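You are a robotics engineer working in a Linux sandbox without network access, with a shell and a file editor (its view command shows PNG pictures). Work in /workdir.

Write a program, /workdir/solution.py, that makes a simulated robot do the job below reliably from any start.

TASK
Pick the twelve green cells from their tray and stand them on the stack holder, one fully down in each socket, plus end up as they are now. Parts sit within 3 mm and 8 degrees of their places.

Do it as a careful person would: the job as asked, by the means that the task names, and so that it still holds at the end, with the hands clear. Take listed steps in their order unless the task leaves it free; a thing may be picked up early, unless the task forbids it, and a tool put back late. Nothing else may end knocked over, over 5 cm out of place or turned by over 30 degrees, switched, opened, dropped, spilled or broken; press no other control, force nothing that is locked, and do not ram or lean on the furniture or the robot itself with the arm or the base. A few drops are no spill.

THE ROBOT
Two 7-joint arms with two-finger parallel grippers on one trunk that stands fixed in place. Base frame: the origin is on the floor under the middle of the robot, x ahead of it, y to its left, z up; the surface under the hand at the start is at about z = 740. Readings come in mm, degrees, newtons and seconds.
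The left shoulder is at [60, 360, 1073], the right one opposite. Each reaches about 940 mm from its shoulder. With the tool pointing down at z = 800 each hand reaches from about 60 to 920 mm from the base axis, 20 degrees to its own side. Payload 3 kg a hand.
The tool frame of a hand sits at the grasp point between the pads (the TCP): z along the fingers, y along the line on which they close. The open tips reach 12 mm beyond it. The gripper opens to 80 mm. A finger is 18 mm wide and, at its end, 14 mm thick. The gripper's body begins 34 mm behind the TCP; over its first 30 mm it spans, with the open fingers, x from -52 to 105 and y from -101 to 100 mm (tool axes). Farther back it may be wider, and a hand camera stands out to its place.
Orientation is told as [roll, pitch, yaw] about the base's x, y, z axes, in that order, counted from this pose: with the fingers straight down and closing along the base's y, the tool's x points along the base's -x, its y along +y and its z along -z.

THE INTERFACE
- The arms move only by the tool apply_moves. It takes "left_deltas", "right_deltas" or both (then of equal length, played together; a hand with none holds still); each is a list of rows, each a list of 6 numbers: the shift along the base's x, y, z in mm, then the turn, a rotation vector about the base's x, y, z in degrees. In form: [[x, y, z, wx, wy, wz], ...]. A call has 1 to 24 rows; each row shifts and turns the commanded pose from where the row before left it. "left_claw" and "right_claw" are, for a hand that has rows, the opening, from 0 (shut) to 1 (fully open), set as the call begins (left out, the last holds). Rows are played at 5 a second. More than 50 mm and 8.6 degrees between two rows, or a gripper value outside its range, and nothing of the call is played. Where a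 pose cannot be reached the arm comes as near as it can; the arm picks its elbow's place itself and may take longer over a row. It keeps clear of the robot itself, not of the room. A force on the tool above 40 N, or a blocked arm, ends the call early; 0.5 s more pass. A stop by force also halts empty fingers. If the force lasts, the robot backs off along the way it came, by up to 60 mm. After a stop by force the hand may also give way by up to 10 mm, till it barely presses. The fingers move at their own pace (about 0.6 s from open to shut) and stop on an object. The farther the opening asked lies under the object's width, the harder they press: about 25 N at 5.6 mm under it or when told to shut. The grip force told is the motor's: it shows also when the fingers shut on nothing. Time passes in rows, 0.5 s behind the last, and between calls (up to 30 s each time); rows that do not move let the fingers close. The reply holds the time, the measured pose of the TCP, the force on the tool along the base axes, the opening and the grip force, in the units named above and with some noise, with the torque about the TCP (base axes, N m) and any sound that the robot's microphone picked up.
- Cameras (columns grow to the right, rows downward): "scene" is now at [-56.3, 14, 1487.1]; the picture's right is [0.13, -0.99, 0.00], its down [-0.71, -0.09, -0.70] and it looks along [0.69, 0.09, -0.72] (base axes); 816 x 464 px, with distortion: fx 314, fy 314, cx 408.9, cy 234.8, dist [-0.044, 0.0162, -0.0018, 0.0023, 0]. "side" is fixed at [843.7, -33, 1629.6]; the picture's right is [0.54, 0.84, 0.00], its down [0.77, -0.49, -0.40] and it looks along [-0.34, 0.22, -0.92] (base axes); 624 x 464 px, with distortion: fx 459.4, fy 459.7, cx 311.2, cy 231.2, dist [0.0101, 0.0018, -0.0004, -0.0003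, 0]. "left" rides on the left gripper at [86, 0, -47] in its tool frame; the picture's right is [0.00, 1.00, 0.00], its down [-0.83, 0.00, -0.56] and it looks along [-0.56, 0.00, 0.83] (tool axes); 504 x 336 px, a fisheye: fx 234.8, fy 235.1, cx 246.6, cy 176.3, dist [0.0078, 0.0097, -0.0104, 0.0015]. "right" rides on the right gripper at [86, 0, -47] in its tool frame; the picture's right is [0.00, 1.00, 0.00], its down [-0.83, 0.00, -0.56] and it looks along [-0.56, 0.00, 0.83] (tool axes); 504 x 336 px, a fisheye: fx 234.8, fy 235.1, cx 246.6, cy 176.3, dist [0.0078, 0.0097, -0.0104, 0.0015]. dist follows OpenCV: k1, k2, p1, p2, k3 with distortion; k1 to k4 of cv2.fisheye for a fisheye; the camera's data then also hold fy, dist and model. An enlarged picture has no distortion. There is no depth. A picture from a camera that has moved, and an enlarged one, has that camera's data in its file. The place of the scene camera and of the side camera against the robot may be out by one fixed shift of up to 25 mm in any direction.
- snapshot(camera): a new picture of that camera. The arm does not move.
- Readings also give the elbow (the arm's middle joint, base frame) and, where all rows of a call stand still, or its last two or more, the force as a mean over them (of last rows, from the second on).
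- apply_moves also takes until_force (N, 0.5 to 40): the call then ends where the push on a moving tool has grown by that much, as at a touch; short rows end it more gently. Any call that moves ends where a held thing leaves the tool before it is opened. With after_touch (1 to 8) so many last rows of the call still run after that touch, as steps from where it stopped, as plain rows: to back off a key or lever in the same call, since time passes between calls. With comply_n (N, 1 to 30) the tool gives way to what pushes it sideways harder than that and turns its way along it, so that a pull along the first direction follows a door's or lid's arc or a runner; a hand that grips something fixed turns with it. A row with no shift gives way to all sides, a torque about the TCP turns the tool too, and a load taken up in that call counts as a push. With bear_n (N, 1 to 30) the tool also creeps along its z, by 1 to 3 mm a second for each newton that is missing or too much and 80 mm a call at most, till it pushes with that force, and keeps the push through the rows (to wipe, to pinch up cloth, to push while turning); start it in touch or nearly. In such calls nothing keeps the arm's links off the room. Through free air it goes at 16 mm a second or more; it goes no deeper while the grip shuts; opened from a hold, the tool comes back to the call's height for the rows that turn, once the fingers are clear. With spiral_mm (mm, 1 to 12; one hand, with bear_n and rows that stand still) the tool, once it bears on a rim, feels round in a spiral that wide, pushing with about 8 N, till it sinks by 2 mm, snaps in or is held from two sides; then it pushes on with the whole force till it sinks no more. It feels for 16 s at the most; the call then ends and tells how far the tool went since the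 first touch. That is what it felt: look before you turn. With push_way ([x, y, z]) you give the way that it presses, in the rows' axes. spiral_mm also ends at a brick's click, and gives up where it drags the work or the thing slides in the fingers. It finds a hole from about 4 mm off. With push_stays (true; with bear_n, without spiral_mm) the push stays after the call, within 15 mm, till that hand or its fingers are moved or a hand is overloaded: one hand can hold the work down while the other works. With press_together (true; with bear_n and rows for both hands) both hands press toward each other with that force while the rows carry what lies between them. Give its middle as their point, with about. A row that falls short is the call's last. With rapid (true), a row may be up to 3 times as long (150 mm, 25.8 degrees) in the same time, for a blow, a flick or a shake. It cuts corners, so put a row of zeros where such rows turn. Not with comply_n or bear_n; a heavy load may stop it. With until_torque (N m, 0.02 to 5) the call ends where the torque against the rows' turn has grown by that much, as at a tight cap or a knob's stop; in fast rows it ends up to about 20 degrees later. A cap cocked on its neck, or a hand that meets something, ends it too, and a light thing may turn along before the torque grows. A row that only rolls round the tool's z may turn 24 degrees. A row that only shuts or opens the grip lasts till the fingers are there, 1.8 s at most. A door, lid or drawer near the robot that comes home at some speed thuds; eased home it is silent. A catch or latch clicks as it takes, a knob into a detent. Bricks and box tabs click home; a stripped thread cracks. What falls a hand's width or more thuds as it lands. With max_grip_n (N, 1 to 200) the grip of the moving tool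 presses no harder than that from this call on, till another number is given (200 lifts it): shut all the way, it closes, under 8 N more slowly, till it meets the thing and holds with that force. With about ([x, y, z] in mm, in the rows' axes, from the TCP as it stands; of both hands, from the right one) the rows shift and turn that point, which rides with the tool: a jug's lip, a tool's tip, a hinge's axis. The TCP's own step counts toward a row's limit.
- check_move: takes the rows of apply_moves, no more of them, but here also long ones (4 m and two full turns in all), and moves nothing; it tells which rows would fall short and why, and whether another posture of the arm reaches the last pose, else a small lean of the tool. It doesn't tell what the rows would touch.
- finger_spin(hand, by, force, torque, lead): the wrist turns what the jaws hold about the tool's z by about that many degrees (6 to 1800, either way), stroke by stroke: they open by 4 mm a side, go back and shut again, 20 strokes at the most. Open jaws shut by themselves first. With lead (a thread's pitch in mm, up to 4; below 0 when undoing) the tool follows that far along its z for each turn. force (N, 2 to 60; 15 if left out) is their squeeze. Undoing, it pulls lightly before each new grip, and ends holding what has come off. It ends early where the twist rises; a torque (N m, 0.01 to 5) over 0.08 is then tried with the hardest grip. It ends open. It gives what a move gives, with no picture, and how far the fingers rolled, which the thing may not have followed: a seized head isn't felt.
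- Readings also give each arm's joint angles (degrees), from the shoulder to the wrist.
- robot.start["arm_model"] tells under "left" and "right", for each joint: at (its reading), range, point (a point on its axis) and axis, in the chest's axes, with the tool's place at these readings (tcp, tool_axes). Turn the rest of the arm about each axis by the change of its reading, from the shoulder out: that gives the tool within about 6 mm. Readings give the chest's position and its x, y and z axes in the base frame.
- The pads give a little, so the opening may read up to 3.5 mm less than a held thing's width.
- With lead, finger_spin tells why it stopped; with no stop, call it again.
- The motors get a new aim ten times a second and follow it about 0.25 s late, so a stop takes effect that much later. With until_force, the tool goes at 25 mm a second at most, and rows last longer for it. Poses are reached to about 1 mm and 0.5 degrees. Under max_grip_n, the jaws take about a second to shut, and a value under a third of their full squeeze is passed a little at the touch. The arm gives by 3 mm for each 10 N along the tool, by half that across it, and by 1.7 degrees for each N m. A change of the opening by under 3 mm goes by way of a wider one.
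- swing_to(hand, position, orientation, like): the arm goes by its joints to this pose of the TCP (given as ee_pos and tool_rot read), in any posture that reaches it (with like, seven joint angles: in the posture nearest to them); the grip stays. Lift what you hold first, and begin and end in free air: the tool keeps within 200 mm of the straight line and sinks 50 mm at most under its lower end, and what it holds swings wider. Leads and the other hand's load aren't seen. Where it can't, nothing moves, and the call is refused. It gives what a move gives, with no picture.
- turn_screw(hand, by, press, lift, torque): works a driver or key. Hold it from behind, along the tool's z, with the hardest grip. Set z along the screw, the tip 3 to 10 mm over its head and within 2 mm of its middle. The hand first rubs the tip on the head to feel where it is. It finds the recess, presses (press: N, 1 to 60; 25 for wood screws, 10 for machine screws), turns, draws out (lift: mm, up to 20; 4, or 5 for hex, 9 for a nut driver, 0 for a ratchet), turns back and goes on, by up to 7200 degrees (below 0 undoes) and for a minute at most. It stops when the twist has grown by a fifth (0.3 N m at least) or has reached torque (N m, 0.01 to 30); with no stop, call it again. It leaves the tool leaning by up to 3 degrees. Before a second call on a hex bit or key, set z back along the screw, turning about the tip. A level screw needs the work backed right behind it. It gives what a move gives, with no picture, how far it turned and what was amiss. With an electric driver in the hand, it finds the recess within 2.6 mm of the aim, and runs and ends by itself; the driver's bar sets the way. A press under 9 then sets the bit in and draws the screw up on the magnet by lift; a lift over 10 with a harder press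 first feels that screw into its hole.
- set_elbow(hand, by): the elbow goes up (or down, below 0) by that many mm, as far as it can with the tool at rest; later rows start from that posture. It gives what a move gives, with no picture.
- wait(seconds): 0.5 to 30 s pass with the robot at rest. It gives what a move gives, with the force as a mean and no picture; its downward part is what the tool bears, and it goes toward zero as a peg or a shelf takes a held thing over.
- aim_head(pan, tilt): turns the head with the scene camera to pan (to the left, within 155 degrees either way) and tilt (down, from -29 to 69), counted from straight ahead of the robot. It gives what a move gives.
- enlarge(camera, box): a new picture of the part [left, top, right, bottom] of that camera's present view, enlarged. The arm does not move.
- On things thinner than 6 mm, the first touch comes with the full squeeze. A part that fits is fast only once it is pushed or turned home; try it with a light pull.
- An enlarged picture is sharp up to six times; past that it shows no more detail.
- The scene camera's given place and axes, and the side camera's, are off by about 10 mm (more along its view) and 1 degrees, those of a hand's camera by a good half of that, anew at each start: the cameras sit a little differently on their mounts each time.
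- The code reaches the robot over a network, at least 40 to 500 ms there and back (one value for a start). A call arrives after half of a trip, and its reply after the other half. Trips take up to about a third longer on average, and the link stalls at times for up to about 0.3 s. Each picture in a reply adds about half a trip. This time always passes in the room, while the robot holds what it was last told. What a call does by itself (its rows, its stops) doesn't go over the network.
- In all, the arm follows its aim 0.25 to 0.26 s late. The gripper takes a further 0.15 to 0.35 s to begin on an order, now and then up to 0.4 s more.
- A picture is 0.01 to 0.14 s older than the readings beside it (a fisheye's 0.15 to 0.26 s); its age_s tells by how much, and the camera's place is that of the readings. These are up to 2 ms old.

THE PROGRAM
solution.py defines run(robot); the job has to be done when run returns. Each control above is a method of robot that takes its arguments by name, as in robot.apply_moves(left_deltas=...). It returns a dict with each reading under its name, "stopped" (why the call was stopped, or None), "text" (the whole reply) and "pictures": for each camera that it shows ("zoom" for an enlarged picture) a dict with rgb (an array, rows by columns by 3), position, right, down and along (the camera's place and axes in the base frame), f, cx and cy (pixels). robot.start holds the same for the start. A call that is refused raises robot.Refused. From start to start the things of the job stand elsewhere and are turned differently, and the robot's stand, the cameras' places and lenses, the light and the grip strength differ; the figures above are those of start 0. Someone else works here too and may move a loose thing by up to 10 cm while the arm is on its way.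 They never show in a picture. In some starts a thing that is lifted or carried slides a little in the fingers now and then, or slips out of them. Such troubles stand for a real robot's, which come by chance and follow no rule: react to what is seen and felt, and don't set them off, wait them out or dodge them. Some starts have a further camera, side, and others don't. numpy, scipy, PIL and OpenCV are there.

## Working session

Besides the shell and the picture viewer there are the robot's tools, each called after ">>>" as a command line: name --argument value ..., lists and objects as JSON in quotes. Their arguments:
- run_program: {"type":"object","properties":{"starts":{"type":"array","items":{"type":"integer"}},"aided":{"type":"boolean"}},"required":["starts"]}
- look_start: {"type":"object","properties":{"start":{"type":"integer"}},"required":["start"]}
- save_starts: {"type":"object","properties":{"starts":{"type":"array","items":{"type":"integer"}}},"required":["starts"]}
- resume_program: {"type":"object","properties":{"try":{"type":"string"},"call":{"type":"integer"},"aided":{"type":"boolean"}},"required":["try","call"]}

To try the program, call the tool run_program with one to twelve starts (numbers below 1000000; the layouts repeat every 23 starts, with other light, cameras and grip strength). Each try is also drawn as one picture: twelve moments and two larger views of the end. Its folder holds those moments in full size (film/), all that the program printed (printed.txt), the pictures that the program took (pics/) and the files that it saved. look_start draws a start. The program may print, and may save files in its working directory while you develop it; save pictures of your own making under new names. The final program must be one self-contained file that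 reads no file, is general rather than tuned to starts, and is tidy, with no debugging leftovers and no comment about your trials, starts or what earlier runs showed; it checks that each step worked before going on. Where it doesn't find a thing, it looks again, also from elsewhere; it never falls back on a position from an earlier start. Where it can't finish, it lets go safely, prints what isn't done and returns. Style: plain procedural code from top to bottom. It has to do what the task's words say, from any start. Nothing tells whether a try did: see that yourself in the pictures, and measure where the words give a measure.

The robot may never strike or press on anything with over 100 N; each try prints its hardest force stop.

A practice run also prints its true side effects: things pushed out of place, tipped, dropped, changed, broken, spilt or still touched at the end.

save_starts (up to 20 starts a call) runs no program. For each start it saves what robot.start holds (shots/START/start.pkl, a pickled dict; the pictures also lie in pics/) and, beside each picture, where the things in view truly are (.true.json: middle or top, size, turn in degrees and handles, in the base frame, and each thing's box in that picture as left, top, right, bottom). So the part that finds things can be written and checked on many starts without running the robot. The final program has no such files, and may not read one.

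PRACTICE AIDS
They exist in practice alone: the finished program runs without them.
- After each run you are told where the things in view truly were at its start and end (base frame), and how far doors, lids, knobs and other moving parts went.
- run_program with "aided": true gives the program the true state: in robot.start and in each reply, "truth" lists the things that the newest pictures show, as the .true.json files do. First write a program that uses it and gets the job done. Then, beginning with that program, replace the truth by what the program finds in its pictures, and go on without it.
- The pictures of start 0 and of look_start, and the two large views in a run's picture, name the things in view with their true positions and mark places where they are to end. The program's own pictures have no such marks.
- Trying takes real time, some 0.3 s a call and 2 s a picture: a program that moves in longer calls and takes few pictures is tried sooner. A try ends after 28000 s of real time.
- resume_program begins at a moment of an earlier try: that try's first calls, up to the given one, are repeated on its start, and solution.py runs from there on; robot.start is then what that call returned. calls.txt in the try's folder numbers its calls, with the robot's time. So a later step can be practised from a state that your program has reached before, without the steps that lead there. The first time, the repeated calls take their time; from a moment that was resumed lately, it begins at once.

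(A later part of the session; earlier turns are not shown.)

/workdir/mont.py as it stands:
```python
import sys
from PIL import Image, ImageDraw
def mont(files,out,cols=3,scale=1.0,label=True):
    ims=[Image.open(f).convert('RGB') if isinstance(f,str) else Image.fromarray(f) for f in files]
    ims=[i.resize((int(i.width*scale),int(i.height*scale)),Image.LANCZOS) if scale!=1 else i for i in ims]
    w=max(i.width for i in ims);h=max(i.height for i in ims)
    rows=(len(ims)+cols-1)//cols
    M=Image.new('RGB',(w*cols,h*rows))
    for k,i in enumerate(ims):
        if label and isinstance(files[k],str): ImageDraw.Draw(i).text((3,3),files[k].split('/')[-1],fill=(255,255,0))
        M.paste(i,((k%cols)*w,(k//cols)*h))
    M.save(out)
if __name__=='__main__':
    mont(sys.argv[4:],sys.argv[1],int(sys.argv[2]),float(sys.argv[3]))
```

View /workdir/pics/m.png

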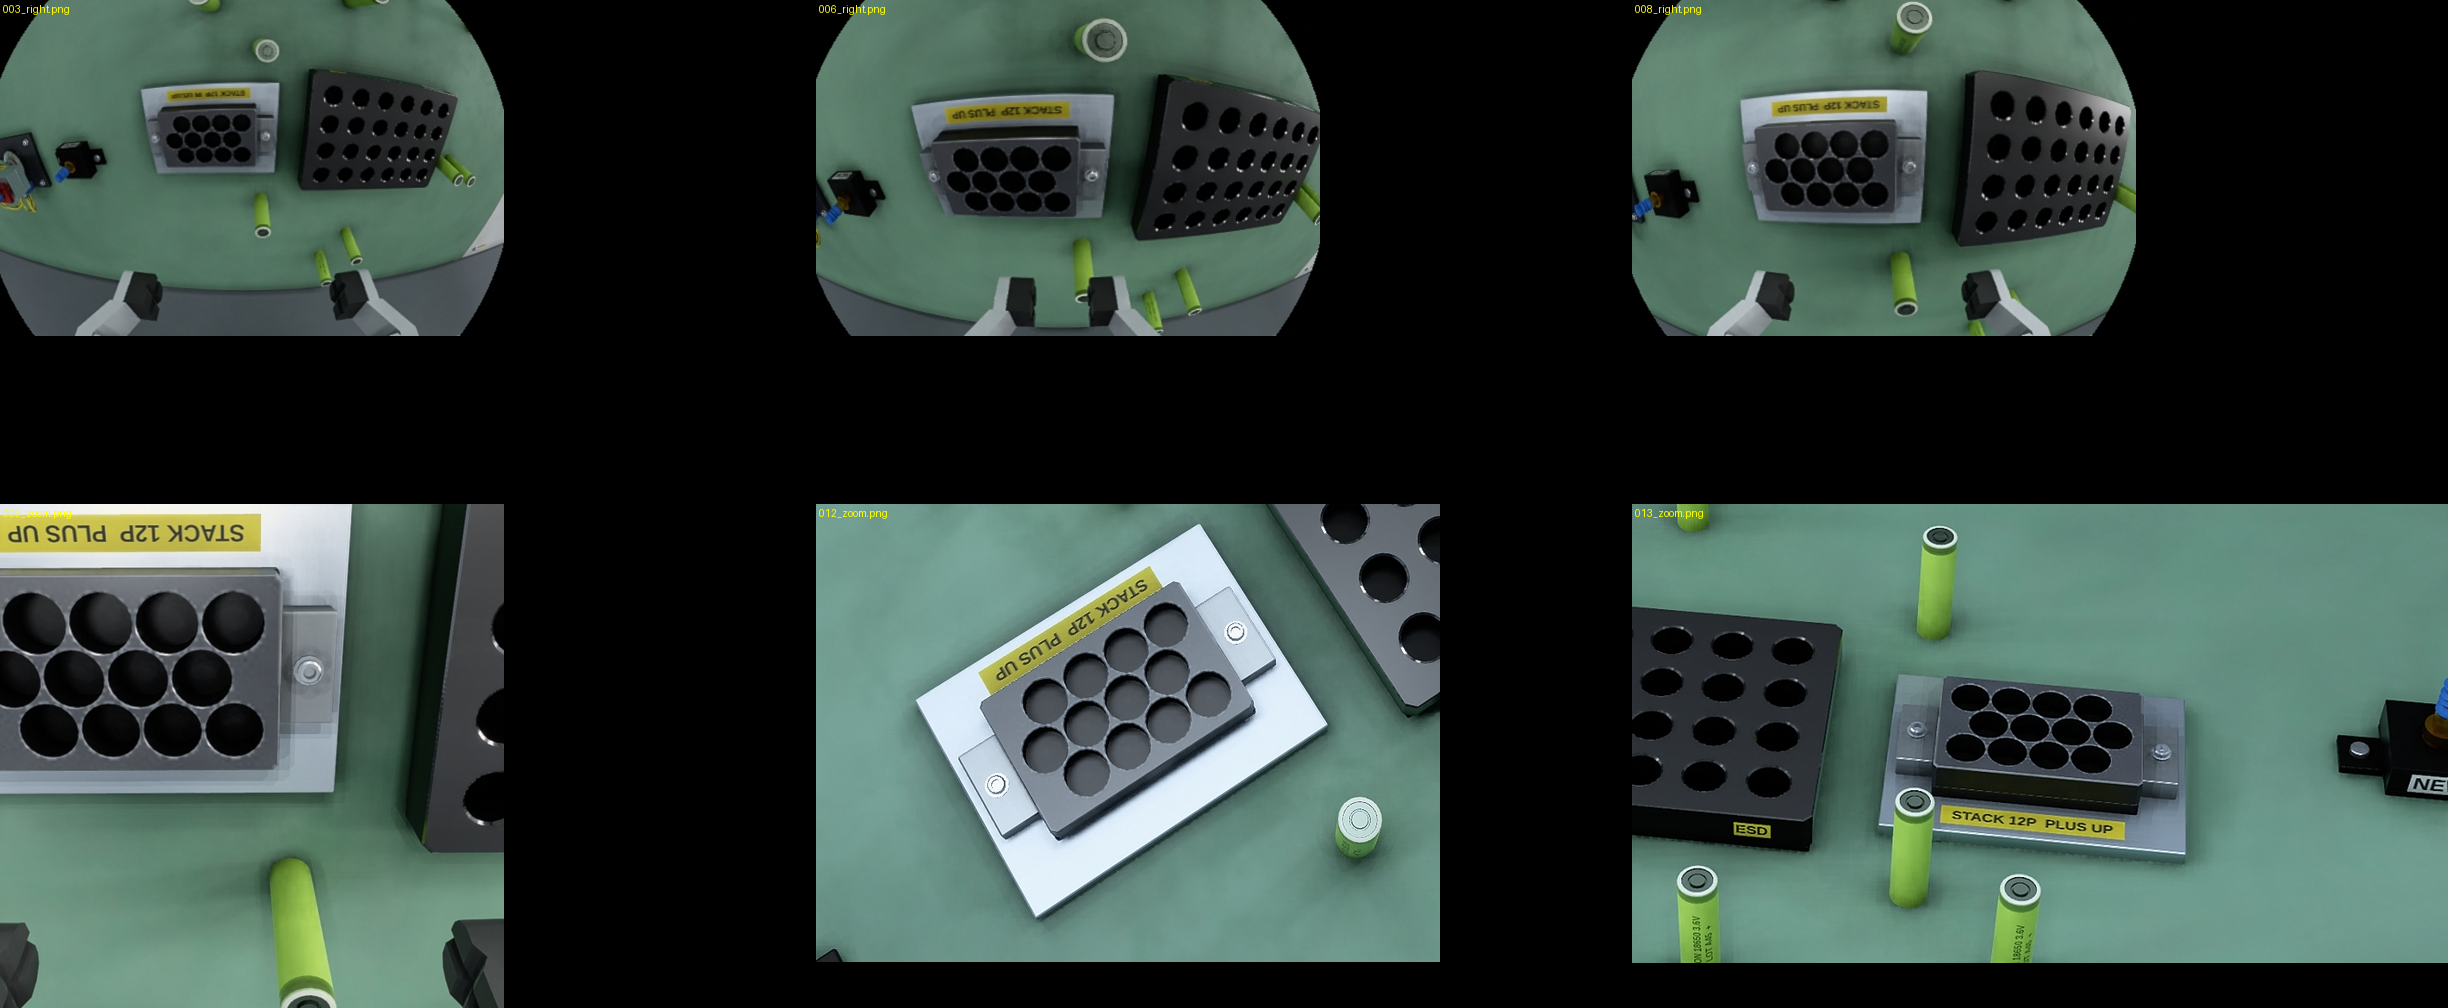

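```bash
cd /workdir; cat > devlib.py <<'E'
import numpy as np, pickle, cv2
from scipy.spatial.transform import Rotation as R
R0=np.diag([-1.,1.,-1.])
def rotm(rpy): return R.from_euler('xyz',rpy,degrees=True).as_matrix()
def project(c,P):
    P=np.asarray(P,float)
    q=(P-c['position'])@np.array([c['right'],c['down'],c['along']]).T
    x,y,z=q[...,0],q[...,1],q[...,2]
    m=c.get('model')
    if m=='fisheye':
        r=np.hypot(x,y)+1e-9; t=np.arctan2(r,z); k=c['dist']
        s=t*(1+k[0]*t**2+k[1]*t**4+k[2]*t**6+k[3]*t**8)/r
        u,v=x*s,y*s
    else:
        u,v=x/z,y/z
        if m=='radial':
            k=c['dist'];r2=u*u+v*v;s=1+k[0]*r2+k[1]*r2**2+k[4]*r2**3
            u,v=u*s+2*k[2]*u*v+k[3]*(r2+2*u*u),v*s+k[2]*(r2+2*v*v)+2*k[3]*u*v
    return np.stack([c['cx']+c['f']*u,c['cy']+c.get('fy',c['f'])*v],-1)
class Dev:
    def __init__(s,robot):
        s.r=robot;s.o=robot.start;s.log=[]
    def pos(s,h): return np.array(s.o[h+'_ee_pos'])
    def rot(s,h): return R.from_euler('xyz',s.o[h+'_tool_rot'],degrees=True)
    def go(s,h,p,rpy=(0,0,0),claw=None,step=35,still=2,**k):
        r=R.from_euler('xyz',rpy,degrees=True)
        d=np.array(p,float)-s.pos(h); w=(r*s.rot(h).inv()).as_rotvec(degrees=True)
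        n=int(max(np.ceil(np.linalg.norm(d)/step),np.ceil(np.linalg.norm(w)/8),1))
        rows=[list(d/n)+list(w/n)]*n+[[0]*6]*still
        while rows:
            kw={h+'_deltas':rows[:24]};rows=rows[24:]
            if claw is not None: kw[h+'_claw']=claw
            s.o=s.r.apply_moves(**kw,**k)
            if s.o['stopped']: break
        o=s.o
        print('go',h,np.round(p,1),rpy,'->',o[h+'_ee_pos'],o[h+'_tool_rot'],'F',o.get(h+'_mean force',o[h+'_wrist_force']),'w',o[h+'_width'],o[h+'_finger_force'],o['stopped'],'t',o['time_s'])
        return o
    def snap(s,h,tag=None):
        o=s.r.snapshot(camera=h); p=o['pictures'][h]
        s.log.append(dict(tag=tag,pic=p,pos=s.pos(h) if h in('left','right') else None,rot=s.o.get(h+'_tool_rot'),truth=o.get('truth')));return p
    def zoom(s,h,box,tag=None):
        o=s.r.enlarge(camera=h,box=[int(b) for b in box]); p=o['pictures']['zoom']
        s.log.append(dict(tag=tag,pic=p,box=box,pos=s.pos(h) if h in('left','right') else None,rot=s.o.get(h+'_tool_rot'),truth=o.get('truth')));return p
    def save(s): pickle.dump(s.log,open('log.pkl','wb'))
E
cat > e1.py <<'E'
def run(robot):
    d=Dev(robot)
    d.go('left',[450,450,1050])
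    H=np.array([688,11,765.])
    for yaw,pitch,dz,off in [(0,0,110,(0,0)),(0,0,200,(0,0)),(-60,0,110,(0,0)),(0,0,90,(-40,50)),(0,0,90,(40,-50)),(60,0,110,(0,0)),(120,0,110,(0,0)),(180,0,110,(0,0)),(180,0,200,(0,0)),(90,0,110,(0,0)),(0,-20,110,(-40,0)),(20,15,110,(0,0))]:
        d.go('right',H+[off[0],off[1],dz],(0,pitch,yaw),still=4)
        d.o=robot.wait(seconds=0.5)
        p=d.snap('right','full')
        uv=project(p,H+np.array([[a,b,0] for a in(-40,40) for b in(-55,55)]))
        lo,hi=uv.min(0),uv.max(0)
        d.zoom('right',[*lo,*hi],'zoom')
    d.go('right',[688,11,860])
    d.go('right',[688,11,800],claw=0)
    d.go('right',[688,11,760],until_force=3,step=4)
    print(d.o['text'])
    d.go('right',[688,11,860])
    d.go('right',[600,-150,860])
    d.go('right',[600,-150,770])
    d.go('right',[600,-150,740],until_force=3,step=2)
    print(d.o['text'])
    d.o=robot.wait(seconds=1);print(d.o['text'])
    d.go('right',[600,-150,860])
    d.save()
E
cat devlib.py e1.py > solution.py
```

```text
(no output)
```

>>> run_program --starts '[0]' --aided true

```text
start 0: the program ran to its end; ended at 78 s after 58 calls; force stops 0; side effects: none; picture: runs/005_start0/film.png
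truly, at the start (base frame, mm): battery cell middle [514.0, 320.0, 772.0], turned -100.0 degrees; battery cell middle [863.0, 185.0, 772.0], turned -160.0 degrees; battery cell middle [719.0, 307.0, 772.0], turned -44.0 degrees; battery cell middle [722.0, 342.0, 772.0], turned 77.0 degrees; battery cell middle [536.0, 129.0, 772.0], turned 111.0 degrees; battery cell middle [449.0, 160.0, 772.0], turned -19.0 degrees; battery cell middle [789.0, 40.0, 772.0], turned -140.0 degrees; battery cell middle [431.0, 105.0, 772.0], turned -47.0 degrees; battery cell middle [550.0, -13.0, 772.0], turned 119.0 degrees; battery cell middle [919.0, 150.0, 772.0], turned 111.0 degrees; battery cell middle [498.0, 209.0, 772.0], turned -67.0 degrees; battery cell middle [597.0, 38.0, 772.0], turned -97.0 degrees; cell tray middle [688.0, 191.0, 752.0], turned -90.0 degrees
truly, at the end (base frame, mm): battery cell middle [514.0, 320.0, 772.0], turned -100.0 degrees; battery cell middle [863.0, 185.0, 772.0], turned -160.0 degrees; battery cell middle [719.0, 307.0, 772.0], turned -44.0 degrees; battery cell middle [722.0, 342.0, 772.0], turned 77.0 degrees; battery cell middle [536.0, 129.0, 772.0], turned 111.0 degrees; battery cell middle [449.0, 160.0, 772.0], turned -19.0 degrees; battery cell middle [789.0, 40.0, 772.0], turned -140.0 degrees; battery cell middle [431.0, 105.0, 772.0], turned -47.0 degrees; battery cell middle [550.0, -13.0, 772.0], turned 119.0 degrees; battery cell middle [919.0, 150.0, 772.0], turned 111.0 degrees; battery cell middle [498.0, 209.0, 772.0], turned -67.0 degrees; battery cell middle [597.0, 38.0, 772.0], turned -97.0 degrees; suction cup middle [718.0, -219.0, 770.0], turned -90.0 degrees; suction cup middle [718.0, -320.0, 830.0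], turned -90.0 degrees; suction cup middle [718.0, -341.0, 830.0], turned -90.0 degrees; retaining plate middle [718.0, -379.0, 838.0], turned -90.0 degrees
 along as the tool got
go right [688  11 860] (0, 0, 0) -> [687.2, 11.2, 859.6] [-0.1, 0.3, -0.1] F [-0.42, -0.12, 0.31] w 0.0 19.2 None t 67.4
go right [ 600 -150  860] (0, 0, 0) -> [600.6, -150.0, 860.3] [0.0, 0.2, 0.0] F [-0.1, -0.42, -0.01] w 0.0 19.0 None t 69.7
go right [ 600 -150  770] (0, 0, 0) -> [600.2, -150.9, 770.0] [0.0, -0.2, 0.0] F [0.4, -0.05, -0.2] w 0.0 19.1 None t 71.4
go right [ 600 -150  740] (0, 0, 0) -> [599.9, -149.9, 752.3] [0.0, -0.2, 0.0] F [0.2, -0.1, 0.5] w 0.0 19.8 stopped in row 11 (right hand): the force on the tool changed by as much as was asked; the commanded pose now lies on the row's line, as far along as the tool got t 74.3
time_s: 74.3
left_ee_pos: [449.6, 449.6, 1049.7]
left_tool_rot: [0.0, 0.0, 0.0]
left_wrist_force: [0.7, 0.3, -0.2]
left_ft_torque: [0.02, -0.04, -0.01]
left_width: 79.7
left_finger_force: 0.1
left_joint angles: [-7.1, -24.6, -5.6, 147.2, -2.8, 57.3, -10.7]
left_elbow: [2.7, 361.2, 1393.0]
right_ee_pos: [599.9, -149.9, 752.3]
right_tool_rot: [0.0, -0.2, 0.0]
right_wrist_force: [0.2, -0.1, 0.5]
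right_ft_torque: [0.01, -0.04, 0.03]
right_width: 0.0
right_finger_force: 19.8
right_joint angles: [18.8, 37.3, 2.2, 118.4, -3.4, 24.2, 23.6]
right_elbow: [301.2, -273.8, 1276.8]
right joints allow a turn about the tool's z of: [130.0, -270.0]
chest position: [0.1, 0.2, 1072.8]
chest axes: [[1.0, 0.0, 0.0], [0.0, 1.0, 0.0], [0.0, 0.0, 1.0]]
head pan, tilt: [7.4, 45.8]
stopped in row 11 (right hand): the force on the tool changed by as much as was asked; the commanded pose now lies on the row's line, as far along as the tool got
time_s: 76.0
left_ee_pos: [449.6, 449.6, 1049.7]
left_tool_rot: [0.0, 0.0, 0.0]
left_wrist_force: [-0.3, 0.6, -0.3]
left_mean force: [0.09, 0.06, 0.08]
left_ft_torque: [-0.01, 0.03, 0.01]
left_width: 79.7
left_finger_force: 0.1
left_joint angles: [-7.1, -24.6, -5.6, 147.2, -2.8, 57.3, -10.7]
left_elbow: [2.7, 361.2, 1393.0]
right_ee_pos: [600.0, -149.8, 752.3]
right_tool_rot: [0.0, -0.2, 0.0]
right_wrist_force: [-0.1, 0.1, 0.5]
right_mean force: [-0.03, -0.15, 0.06]
right_ft_torque: [0.01, -0.02, 0.01]
right_width: 0.0
right_finger_force: 19.9
right_joint angles: [18.8, 37.3, 2.2, 118.4, -3.4, 24.2, 23.6]
right_elbow: [301.2, -273.8, 1276.8]
chest position: [0.1, 0.2, 1072.8]
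chest axes: [[1.0, 0.0, 0.0], [0.0, 1.0, 0.0], [0.0, 0.0, 1.0]]
head pan, tilt: [7.4, 45.8]
go right [ 600 -150  860] (0, 0, 0) -> [600.5, -149.3, 860.0] [0.1, 0.0, 0.1] F [-0.23, -0.35, 0.5] w 0.0 19.6 None t 78.0
```

```bash
cd /workdir; grep '^go' runs/005_start0/printed.txt | cut -c1-170; python3 mont.py pics/m.png 4 0.9 runs/005_start0/pics/*zoom.png
```

```text
go left [ 450  450 1050] (0, 0, 0) -> [449.3, 449.5, 1050.0] [0.0, 0.0, 0.0] F [-0.28, 0.43, 0.1] w 79.7 0.1 None t 1.7
go right [688.  11. 875.] (0, 0, 0) -> [687.9, 11.5, 874.9] [0.0, 0.0, 0.0] F [0.37, -0.1, -0.12] w 79.8 0.1 None t 5.4
go right [688.  11. 965.] (0, 0, 0) -> [687.2, 10.9, 964.5] [0.0, 0.0, 0.0] F [-0.01, -0.11, 0.25] w 79.8 0.0 None t 9.3
go right [688.  11. 875.] (0, 0, -60) -> [689.7, 10.2, 875.3] [0.0, 0.2, -59.8] F [-0.21, 0.23, -0.14] w 79.8 0.1 None t 14.3
go right [648.  61. 855.] (0, 0, 0) -> [647.2, 61.5, 856.0] [0.1, -0.3, -0.5] F [-0.08, -0.01, -0.12] w 79.8 0.1 None t 19.2
go right [728. -39. 855.] (0, 0, 0) -> [728.4, -39.1, 855.4] [-0.1, 0.1, 0.2] F [0.43, -0.28, 0.08] w 79.8 0.0 None t 23.4
go right [688.  11. 875.] (0, 0, 60) -> [688.1, 10.6, 874.5] [0.1, 0.1, 60.0] F [-0.16, 0.14, 0.12] w 79.8 0.0 None t 28.4
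go right [688.  11. 875.] (0, 0, 120) -> [688.6, 12.0, 875.0] [0.0, 0.2, 119.8] F [-0.06, -0.19, -0.01] w 79.8 0.0 None t 33.3
go right [688.  11. 875.] (0, 0, 180) -> [687.9, 11.2, 874.9] [0.0, 0.0, -179.8] F [0.05, 0.1, 0.0] w 79.8 0.0 None t 38.3
go right [688.  11. 965.] (0, 0, 180) -> [687.0, 11.7, 964.9] [0.0, 0.0, -179.9] F [-0.21, -0.25, 0.11] w 79.8 0.1 None t 42.2
go right [688.  11. 875.] (0, 0, 90) -> [688.4, 10.4, 875.5] [0.2, -0.1, 90.2] F [0.17, 0.15, -0.25] w 79.8 0.1 None t 48.0
go right [648.  11. 875.] (0, -20, 0) -> [648.3, 10.5, 875.7] [0.0, -20.2, -0.3] F [-0.11, -0.23, 0.03] w 79.8 0.0 None t 53.7
go right [688.  11. 875.] (0, 15, 20) -> [687.6, 10.5, 874.6] [0.0, 15.0, 20.1] F [-0.25, 0.06, 0.26] w 79.8 0.0 None t 58.3
go right [688  11 860] (0, 0, 0) -> [687.8, 10.6, 859.5] [0.0, 0.2, 0.0] F [0.04, 0.18, -0.18] w 79.8 0.0 None t 62.1
go right [688  11 800] (0, 0, 0) -> [688.4, 11.4, 800.1] [0.0, -0.2, -0.1] F [0.24, 0.2, -0.54] w 0.0 19.4 None t 63.6
go right [688  11 760] (0, 0, 0) -> [687.9, 11.3, 782.4] [0.0, -0.2, -0.1] F [0.0, -0.3, -0.1] w 0.0 19.6 stopped in row 7 (right hand): the force on the tool changed by 
go right [688  11 860] (0, 0, 0) -> [687.2, 11.2, 859.6] [-0.1, 0.3, -0.1] F [-0.42, -0.12, 0.31] w 0.0 19.2 None t 67.4
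go right [ 600 -150  860] (0, 0, 0) -> [600.6, -150.0, 860.3] [0.0, 0.2, 0.0] F [-0.1, -0.42, -0.01] w 0.0 19.0 None t 69.7
go right [ 600 -150  770] (0, 0, 0) -> [600.2, -150.9, 770.0] [0.0, -0.2, 0.0] F [0.4, -0.05, -0.2] w 0.0 19.1 None t 71.4
go right [ 600 -150  740] (0, 0, 0) -> [599.9, -149.9, 752.3] [0.0, -0.2, 0.0] F [0.2, -0.1, 0.5] w 0.0 19.8 stopped in row 11 (right hand): the force on the tool changed
go right [ 600 -150  860] (0, 0, 0) -> [600.5, -149.3, 860.0] [0.1, 0.0, 0.1] F [-0.23, -0.35, 0.5] w 0.0 19.6 None t 78.0
```

View /workdir/pics/m.png

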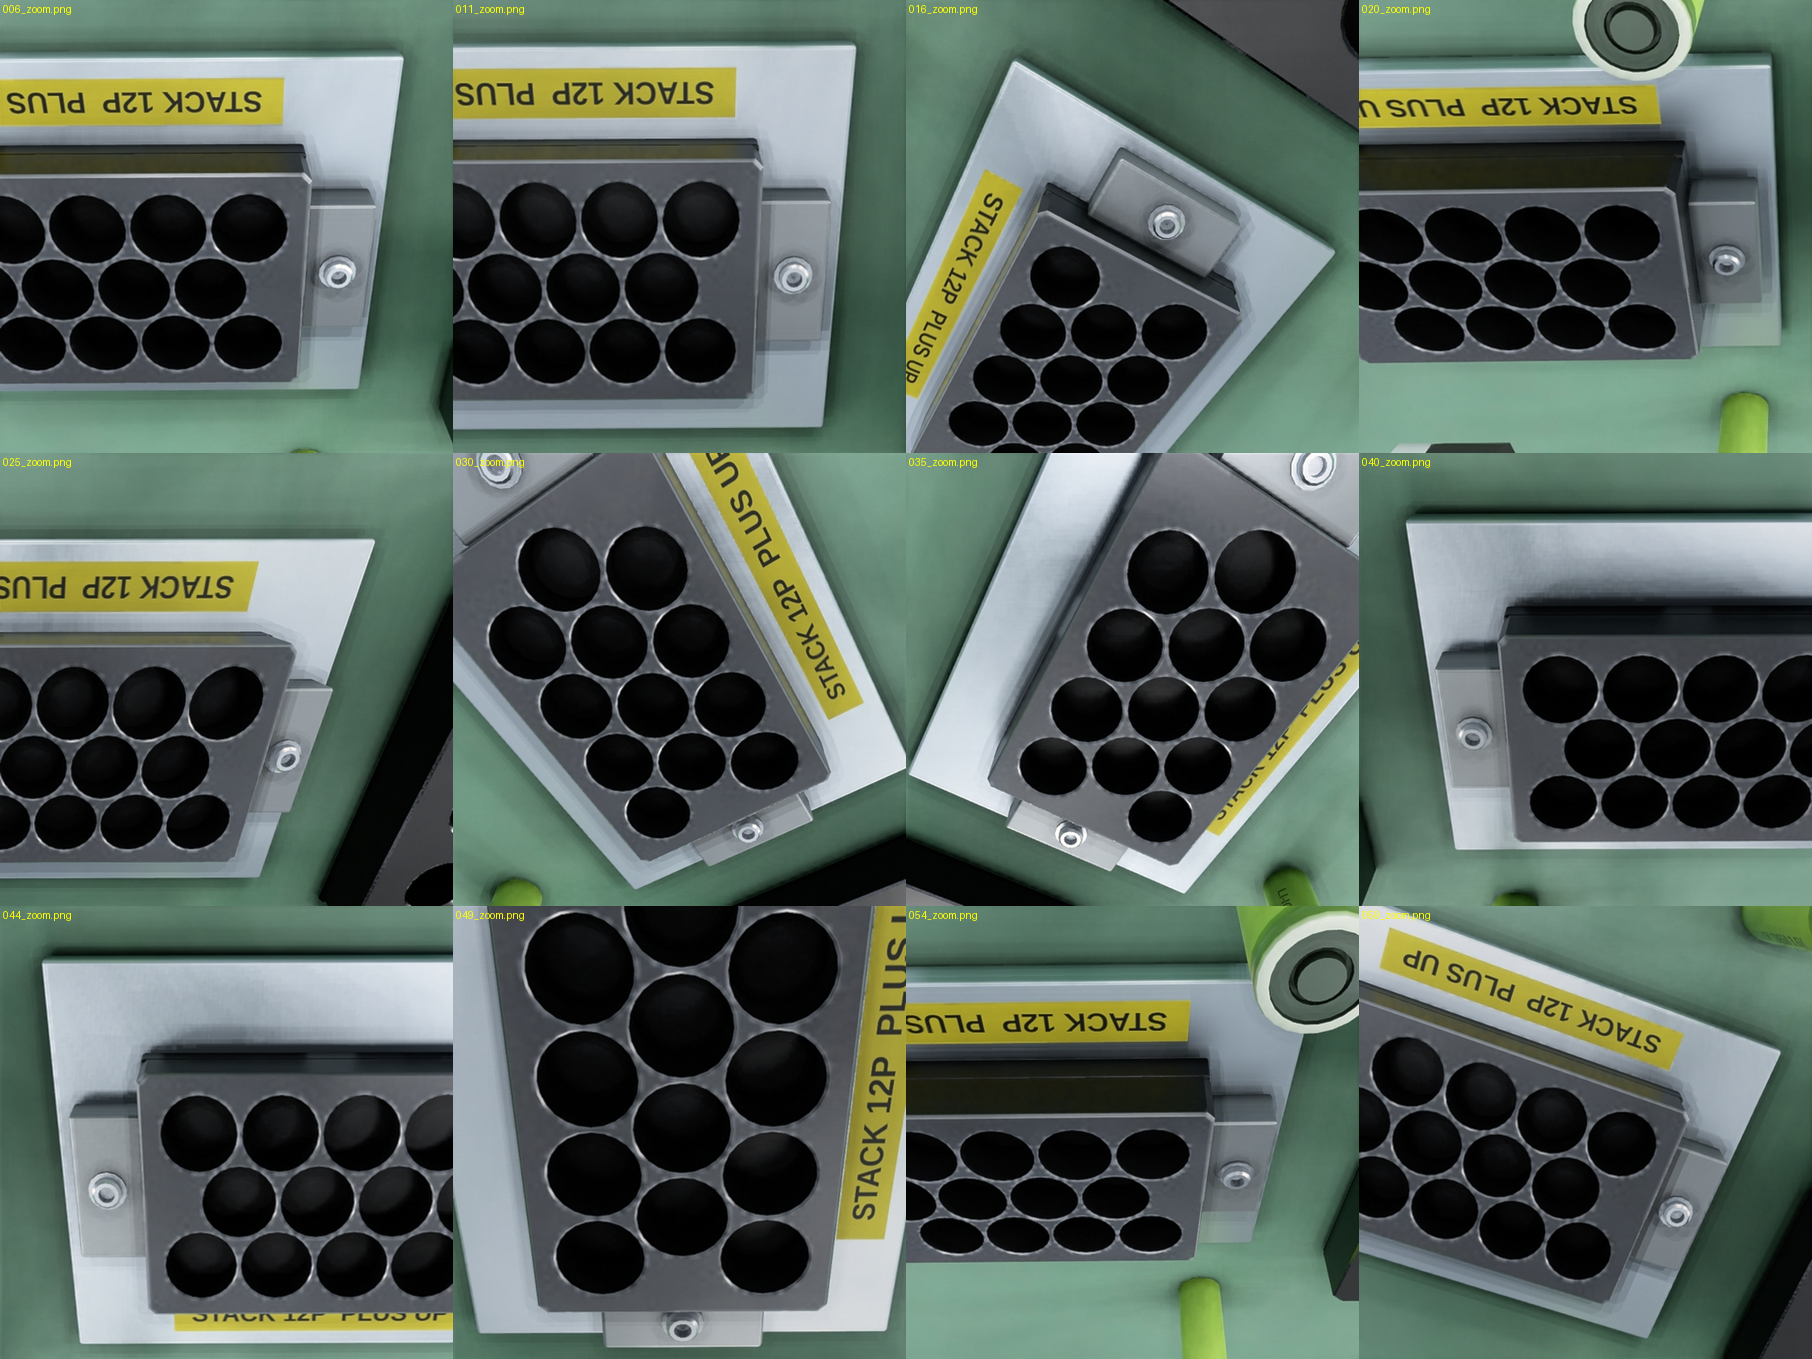

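```bash
cd /workdir; cat > ba1.py <<'E'
from devlib import *
from scipy.optimize import least_squares
from scipy.ndimage import map_coordinates
log=pickle.load(open('runs/005_start0/log.pkl','rb'))
def rays(c,uv):
    u=(uv[...,0]-c['cx'])/c['f'];v=(uv[...,1]-c['cy'])/c.get('fy',c['f'])
    if c.get('model')=='fisheye':
        td=np.hypot(u,v)+1e-12;t=td.copy();k=c['dist']
        for _ in range(10): t=td/(1+k[0]*t**2+k[1]*t**4+k[2]*t**6+k[3]*t**8)
        return np.stack([u/td*np.sin(t),v/td*np.sin(t),np.cos(t)],-1)
    return np.stack([u,v,np.ones_like(u)],-1)
def axes(c): return np.array([c['right'],c['down'],c['along']]).T
def fix(c,e):
    A=axes(c);c=dict(c);c['position']=c['position']+A@e[:3];A=A@R.from_rotvec(e[3:6],degrees=True).as_matrix()
    c['right'],c['down'],c['along']=A.T;return c
def onplane(c,d,z):
    w=d@axes(c).T;return c['position']+w*((z-c['position'][2])/w[...,2])[...,None]
for kind in('zoom','full'):
  obs=[]
  for L in log:
    if L['tag']!=kind: continue
    c=L['pic'];g=c['rgb'].astype(np.float32).mean(2)
    A=rotm(L['rot'])@R0
    if kind=='full': print('cam in tool',np.round(A.T@(c['position']-L['pos']),2),np.round(A.T@c['along'],4),np.round(A.T@c['right'],4))
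    m=(g<40).astype(np.uint8)
    cs,_=cv2.findContours(m,cv2.RETR_LIST,cv2.CHAIN_APPROX_NONE)
    hs=[]
    for k in cs:
        k=k[:,0].astype(float)
        if len(k)<20 or k.min()<2 or k[:,0].max()>g.shape[1]-3 or k[:,1].max()>g.shape[0]-3: continue
        P=onplane(c,rays(c,k),770)[:,:2];ctr=(P.max(0)+P.min(0))/2;r=np.linalg.norm(P-ctr,axis=1)
        if not(8<r.mean()<10.5 and r.std()<.5 and abs(ctr[1]+9)<60): continue
        a=np.linspace(0,2*np.pi,48,endpoint=False);rr=r.mean()+np.linspace(-1.5,1.2,55)
        Q=np.zeros((48,55,3));Q[...,0]=ctr[0]+np.cos(a)[:,None]*rr;Q[...,1]=ctr[1]+np.sin(a)[:,None]*rr;Q[...,2]=770
        uv=project(c,Q);pr=map_coordinates(g,[uv[...,1],uv[...,0]],order=1)
        i=(pr>42).argmax(1);ok=i>0;n=np.arange(48)[ok];i=i[ok]
        t=((42-pr[n,i-1])/(pr[n,i]-pr[n,i-1]))[:,None]
        hs.append((ctr,rays(c,uv[n,i-1]*(1-t)+uv[n,i]*t)))
    obs.append((c,hs))
  print([len(h) for c,h in obs])
  C0=np.array([[688+17.3*(i-1),-9+20*(j-1.5)+(5 if i!=1 else -5)] for i in range(3) for j in range(4)])
  data=[]
  for c,hs in obs:
    if not hs: continue
    ct=np.array([h[0] for h in hs])
    best=min(((np.linalg.norm(ct[:,None]+[dx,dy]-C0,axis=2).min(1).mean()+0.02*np.hypot(dx,dy),dx,dy) for dx in range(-12,13) for dy in range(-12,13)))
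    idx=np.linalg.norm(ct[:,None]+best[1:]-C0,axis=2).argmin(1)
    data.append((c,np.concatenate([np.full(len(h[1]),i) for h,i in zip(hs,idx)]),np.concatenate([h[1] for h in hs])))
  def res(x,split=False):
    out=[]
    for c,idx,d in data:
        P=onplane(fix(c,x[:6]),d,x[6])[:,:2]-x[8:].reshape(12,2)[idx]
        r=np.linalg.norm(P,axis=1)
        out.append(r-x[7])
        if split:
            n=P/r[:,None];s=np.linalg.lstsq(np.c_[n,np.ones(len(n))],r-x[7],rcond=None)[0];print('  view shift',s.round(2),(r-x[7]).std().round(3))
    return np.concatenate(out)
  s=least_squares(res,np.r_[np.zeros(6),770,9.3,C0.ravel()],loss='soft_l1',f_scale=.2)
  print(kind,s.x[:8].round(2),s.fun.std());print(s.x[8:].reshape(12,2).round(2));res(s.x,True)
E
python3 ba1.py
```

```text
[9, 9, 10, 10, 8, 12, 8, 9, 9, 11, 10, 10]
zoom [ 2.34e+00 -4.69e+00  2.84e+00  1.52e+00 -5.30e-01 -3.00e-01  7.72e+02
  9.56e+00] 5.242567357076408
[[669.6  -41.95]
 [669.66 -22.4 ]
 [669.53  -2.21]
 [669.33  17.28]
 [686.88 -35.29]
 [687.23 -32.23]
 [687.19 -12.12]
 [687.01   7.4 ]
 [704.95 -41.96]
 [704.78 -22.09]
 [704.61  -1.97]
 [704.4   17.58]]
  view shift [0.41 8.25 2.18] 6.942
  view shift [-0.06  6.85  2.43] 6.776
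  view shift [-2.14  3.33  6.5 ] 6.83
  view shift [ 0.07  0.17 -0.26] 0.404
  view shift [ 1.06 -2.03 -0.42] 1.622
  view shift [ 0.42 -1.6   0.45] 3.257
  view shift [-0.52 -0.29 -0.25] 0.517
  view shift [-0.64 -0.49 -0.3 ] 0.607
  view shift [-0.11  0.68 -0.18] 0.563
  view shift [-0.15 -0.19 -0.13] 0.29
  view shift [ 0.07 -1.52 -0.37] 1.154
  view shift [ 0.38 -0.57 -0.21] 0.558
cam in tool [ 86.9   0.1 -47.5] [-5.628e-01 -1.000e-04  8.266e-01] [-7.e-04  1.e+00 -4.e-04]
cam in tool [ 87.    0.  -47.9] [-5.629e-01  2.000e-04  8.265e-01] [-7.e-04  1.e+00 -7.e-04]
cam in tool [ 86.28  -1.25 -47.7 ] [-0.562  -0.      0.8271] [-4.e-04  1.e+00 -2.e-04]
cam in tool [ 8.715e+01  2.000e-02 -4.796e+01] [-5.636e-01 -5.000e-04  8.261e-01] [-1.e-04  1.e+00  4.e-04]
cam in tool [ 8.728e+01 -8.000e-02 -4.765e+01] [-5.631e-01  4.000e-04  8.263e-01] [-0.0012  1.     -0.0013]
cam in tool [ 86.24   0.92 -47.95] [-0.5622 -0.0009  0.827 ] [2.0e-04 1.0e+00 1.1e-03]
cam in tool [ 84.98   1.21 -47.7 ] [-0.5624 -0.0016  0.8268] [-3.0e-04  1.0e+00  1.6e-03]
cam in tool [ 84.3   -0.35 -47.7 ] [-5.619e-01 -3.000e-04  8.272e-01] [5.e-04 1.e+00 6.e-04]
cam in tool [ 8.43e+01 -5.00e-02 -4.78e+01] [-5.623e-01 -7.000e-04  8.269e-01] [3.0e-04 1.0e+00 1.1e-03]
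cam in tool [ 85.91   1.27 -47.85] [-0.5628 -0.0019  0.8266] [-7.0e-04  1.0e+00  1.7e-03]
cam in tool [ 86.91  -0.11 -48.17] [-5.635e-01  1.000e-04  8.262e-01] [-8.e-04  1.e+00 -6.e-04]
cam in tool [ 86.92   0.66 -47.62] [-5.632e-01 -5.000e-04  8.263e-01] [-1.e-03  1.e+00 -1.e-04]
[2, 1, 1, 0, 7, 0, 2, 0, 0, 10, 0, 1]
full [ 18.07   9.26 -44.01   0.79  -5.12  -2.44 780.14  12.21] 2.950955481228866
[[666.74 -46.32]
 [667.17 -20.46]
 [667.13   5.37]
 [667.03  30.15]
 [689.11 -58.78]
 [688.77 -33.3 ]
 [689.85  -7.44]
 [689.24  18.11]
 [711.78 -45.53]
 [712.33 -19.91]
 [378.81 108.23]
 [399.8  103.95]]
  view shift [-15.89  -5.04  -6.57] 7.43
  view shift [ 1.79  0.66 -1.38] 1.348
  view shift [0.08 0.48 0.25] 0.457
  view shift [ 0.44 -0.27  0.08] 1.063
  view shift [-7.36 -1.08 -1.33] 4.778
  view shift [ 0.26 -0.03 -0.05] 0.548
  view shift [-2.34  4.71 -0.31] 3.657
```

```bash
cd /workdir; sed -i 's/-9+20\*(j-1.5)/-17+20*(j-1.5)/; s/abs(ctr\[1\]+9)<60/abs(ctr[1]+17)<55/; s/for kind in(.zoom.,.full.):/for kind in("zoom","zoomtcp"):/' ba1.py
python3 - <<'E'
s=open('ba1.py').read()
s=s.replace("if L['tag']!=kind: continue","if L['tag']!='zoom': continue")
s=s.replace("    if kind=='full': print","""    if kind=='zoomtcp':
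        c=dict(c);c['position']=L['pos']+A@[85.6,0,-47.7]
    if kind=='full': print""")
s="import numpy as np;np.set_printoptions(suppress=True)\n"+s
open('ba1.py','w').write(s)
E
python3 ba1.py
```

```text
[9, 9, 10, 10, 8, 12, 8, 9, 9, 11, 10, 10]
zoom [  0.82  -8.8    0.67   0.65   0.04   0.41 770.01   9.53] 0.12272604423003441
[[668.61 -44.33]
 [668.71 -23.87]
 [668.76  -3.37]
 [668.79  17.13]
 [686.67 -54.66]
 [686.69 -34.14]
 [686.74 -13.64]
 [686.78   6.86]
 [704.61 -44.48]
 [704.68 -23.92]
 [704.72  -3.44]
 [704.75  17.07]]
  view shift [ 0.03 -0.08 -0.01] 0.081
  view shift [0.07 0.03 0.02] 0.072
  view shift [-0.1   0.06 -0.05] 0.112
  view shift [-0.1  -0.04 -0.03] 0.113
  view shift [-0.02 -0.03 -0.01] 0.066
  view shift [-0.01  0.01  0.01] 0.067
  view shift [-0.1  -0.07 -0.01] 0.144
  view shift [ 0.11  0.06 -0.01] 0.112
  view shift [0.04 0.02 0.  ] 0.062
  view shift [-0.13 -0.01  0.08] 0.113
  view shift [ 0.13 -0.13 -0.08] 0.165
  view shift [0.13 0.22 0.03] 0.191
[9, 9, 10, 10, 8, 12, 8, 9, 9, 11, 10, 10]
zoomtcp [  0.4   -9.06   0.32   0.57   0.15   0.3  770.07   9.54] 0.13142335304797154
[[670.1  -44.46]
 [670.14 -24.  ]
 [670.13  -3.49]
 [670.12  17.05]
 [687.99 -54.89]
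 [688.16 -34.24]
 [688.16 -13.73]
 [688.15   6.79]
 [706.14 -44.49]
 [706.16 -23.97]
 [706.16  -3.46]
 [706.14  17.07]]
  view shift [ 0.03 -0.15  0.01] 0.124
  view shift [0.04 0.07 0.01] 0.075
  view shift [-0.14  0.13 -0.04] 0.15
  view shift [-0.01  0.   -0.04] 0.081
  view shift [ 0.04 -0.02  0.  ] 0.066
  view shift [-0.19 -0.15 -0.  ] 0.189
  view shift [ 0.01  0.   -0.01] 0.119
  view shift [ 0.1  -0.16  0.  ] 0.146
  view shift [-0.    0.07  0.  ] 0.075
  view shift [-0.04  0.2   0.08] 0.156
  view shift [ 0.09 -0.06 -0.07] 0.126
  view shift [0.1  0.07 0.03] 0.104
```

```bash
cd /workdir; cat > e2.py <<'E'
def run(robot):
    d=Dev(robot)
    d.go('left',[450,450,1050])
    S=[(706.1,-44.5),(706.1,-24),(706.1,-3.5),(688.1,-34.25),(688.1,-13.75)]
    for (cx,cy),g,(sx,sy) in zip([(597,38),(550,-13),(536,129),(449,160),(431,105)],[20,9,7,5,4],S):
        print('--- g',g)
        d.go('right',[cx,cy,850],(0,0,90),claw=0.45)
        d.go('right',[cx,cy,817.3-g+3],(0,0,90))
        d.go('right',[cx,cy,817.3-g],(0,0,90))
        d.zoom('right',[170,190,330,335],'pre')
        d.go('right',d.pos('right'),(0,0,90),claw=0,still=4)
        zg=d.pos('right')[2]
        d.go('right',[cx,cy,zg+80],(0,0,90))
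        d.zoom('right',[160,140,340,335],'held')
        d.go('right',[sx,sy,zg+80],(0,0,90))
        d.go('right',[sx,sy,zg+35],(0,0,90))
        d.go('right',[sx,sy,zg+33],(0,0,90))
        d.zoom('right',[160,140,340,335],'above')
        d.go('right',[sx,sy,zg+5],(0,0,90),step=2,until_force=4)
        print('bottom z',740+d.pos('right')[2]-zg, d.o['right_wrist_force'],d.o['right_ft_torque'])
        d.go('right',d.pos('right'),(0,0,90),claw=0.3,still=3)
        d.go('right',[sx,sy,870],(0,0,90))
        d.zoom('right',[160,100,340,280],'after')
        print([t['centre'] for t in d.log[-1]['truth'] if t['name']=='battery cell' and abs(t['centre'][0]-690)<40 and abs(t['centre'][1]+19)<60] if d.log[-1]['truth'] else None)
    d.snap('right')
    d.save()
E
cat devlib.py e2.py > solution.py
```

```text
(no output)
```

>>> run_program --starts '[0]' --aided true

```text
start 0: the program ran to its end; ended at 108 s after 77 calls; force stops 0; side effects: none; picture: runs/006_start0/film.png
truly, at the start (base frame, mm): battery cell middle [514.0, 320.0, 772.0], turned -100.0 degrees; battery cell middle [863.0, 185.0, 772.0], turned -160.0 degrees; battery cell middle [719.0, 307.0, 772.0], turned -44.0 degrees; battery cell middle [722.0, 342.0, 772.0], turned 77.0 degrees; battery cell middle [536.0, 129.0, 772.0], turned 111.0 degrees; battery cell middle [449.0, 160.0, 772.0], turned -19.0 degrees; battery cell middle [789.0, 40.0, 772.0], turned -140.0 degrees; battery cell middle [431.0, 105.0, 772.0], turned -47.0 degrees; battery cell middle [550.0, -13.0, 772.0], turned 119.0 degrees; battery cell middle [919.0, 150.0, 772.0], turned 111.0 degrees; battery cell middle [498.0, 209.0, 772.0], turned -67.0 degrees; battery cell middle [597.0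, 38.0, 772.0], turned -97.0 degrees; cell tray middle [688.0, 191.0, 752.0], turned -90.0 degrees
truly, at the end (base frame, mm): battery cell middle [514.0, 320.0, 772.0], turned -100.0 degrees; battery cell middle [863.0, 185.0, 772.0], turned -160.0 degrees; battery cell middle [719.0, 307.0, 772.0], turned -44.0 degrees; battery cell middle [722.0, 342.0, 772.0], turned 77.0 degrees; battery cell middle [706.0, -4.0, 788.0], turned 114.0 degrees; battery cell middle [688.0, -34.0, 788.0], turned -19.0 degrees; battery cell middle [789.0, 40.0, 772.0], turned -140.0 degrees; battery cell middle [688.0, -14.0, 788.0], turned -47.0 degrees; battery cell middle [706.0, -24.0, 788.0], turned 118.0 degrees; battery cell middle [919.0, 150.0, 772.0], turned 111.0 degrees; battery cell middle [498.0, 209.0, 772.0], turned -67.0 degrees; battery cell middle [706.0, -45.0, 788.0], turned -98.0 degrees; suction cup middle [718.0, -219.0, 770.0], turned -90.0 degrees; cell tray middle [688.0, 191.0, 752.0], turned -90.0 degrees; suction cup middle [718.0, -320.0, 830.0], turned -90.0 degrees; suction cup middle [718.0, -341.0, 830.0], turned -90.0 degrees
45.0] [-0.2, 0.0, 90.2] F [0.2, 0.21, -0.08] w 16.9 25.2 None t 79.9
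go right [688.1 -34.2 817.1] (0, 0, 90) -> [687.5, -34.7, 833.2] [-0.2, 0.0, 89.7] F [0.7, -0.4, -0.4] w 16.9 24.6 stopped in row 9 (right hand): the force on the tool changed by as much as was asked; the commanded pose now lies on the row's line, as far along as the tool got t 82.8
bottom z 761.1 [0.7, -0.4, -0.4] [0.02, -0.01, -0.03]
go right [687.5 -34.7 833.2] (0, 0, 90) -> [687.5, -34.7, 833.5] [-0.2, 0.0, 90.2] F [-0.59, 0.11, 0.8] w 23.9 0.1 None t 84.3
go right [688.1 -34.2 870. ] (0, 0, 90) -> [688.1, -35.2, 869.6] [0.3, 0.0, 90.2] F [-0.28, 0.2, -0.01] w 23.9 0.1 None t 85.8
[[706.0, -4.0, 788.0], [688.0, -34.0, 788.0], [706.0, -24.0, 788.0], [706.0, -45.0, 788.0]]
--- g 4
go right [431 105 850] (0, 0, 90) -> [430.7, 105.6, 849.6] [0.3, 0.0, 89.7] F [-0.27, 0.19, -0.1] w 35.6 0.2 None t 89.0
go right [431.  105.  816.3] (0, 0, 90) -> [431.1, 104.1, 816.2] [-0.1, 0.0, 90.1] F [0.33, 0.21, -0.4] w 35.6 0.1 None t 90.3
go right [431.  105.  813.3] (0, 0, 90) -> [431.2, 105.2, 813.7] [-0.1, 0.0, 90.1] F [0.04, -0.11, 0.36] w 35.6 0.0 None t 91.7
go right [431.2 105.2 813.7] (0, 0, 90) -> [431.3, 105.3, 813.7] [-0.1, -0.1, 90.1] F [0.22, 0.03, -0.1] w 17.1 25.2 None t 93.7
go right [431.  105.  893.7] (0, 0, 90) -> [430.7, 104.6, 893.6] [-0.1, 0.0, 89.7] F [-0.3, -0.05, -0.09] w 17.1 24.5 None t 95.4
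go right [688.1 -13.8 893.7] (0, 0, 90) -> [688.2, -12.0, 893.8] [-0.1, 0.0, 90.2] F [0.05, -0.13, -0.16] w 17.1 25.4 None t 98.7
go right [688.1 -13.8 848.7] (0, 0, 90) -> [687.7, -14.4, 848.7] [0.1, 0.1, 89.7] F [-0.24, 0.17, -0.61] w 17.1 24.9 None t 100.3
go right [688.1 -13.8 846.7] (0, 0, 90) -> [688.3, -13.5, 847.4] [0.1, -0.2, 90.1] F [-0.07, -0.01, -0.65] w 17.1 24.9 None t 101.6
go right [688.1 -13.8 818.7] (0, 0, 90) -> [688.3, -12.8, 833.5] [0.1, -0.2, 90.1] F [-0.8, -0.1, 0.1] w 17.1 24.8 stopped in row 10 (right hand): the force on the tool changed by as much as was asked; the commanded pose now lies on the row's line, as far along as the tool got t 104.7
bottom z 759.8 [-0.8, -0.1, 0.1] [0.02, -0.01, -0.01]
go right [688.3 -12.8 833.5] (0, 0, 90) -> [688.7, -13.3, 833.3] [-0.1, 0.2, 90.1] F [0.04, 0.04, 0.59] w 24.2 0.0 None t 106.2
go right [688.1 -13.8 870. ] (0, 0, 90) -> [687.5, -13.8, 870.8] [-0.1, -0.1, 89.8] F [0.04, 0.08, 0.28] w 24.2 0.1 None t 107.7
[[706.0, -4.0, 788.0], [688.0, -34.0, 788.0], [688.0, -14.0, 788.0], [706.0, -24.0, 788.0], [706.0, -45.0, 788.0]]
```

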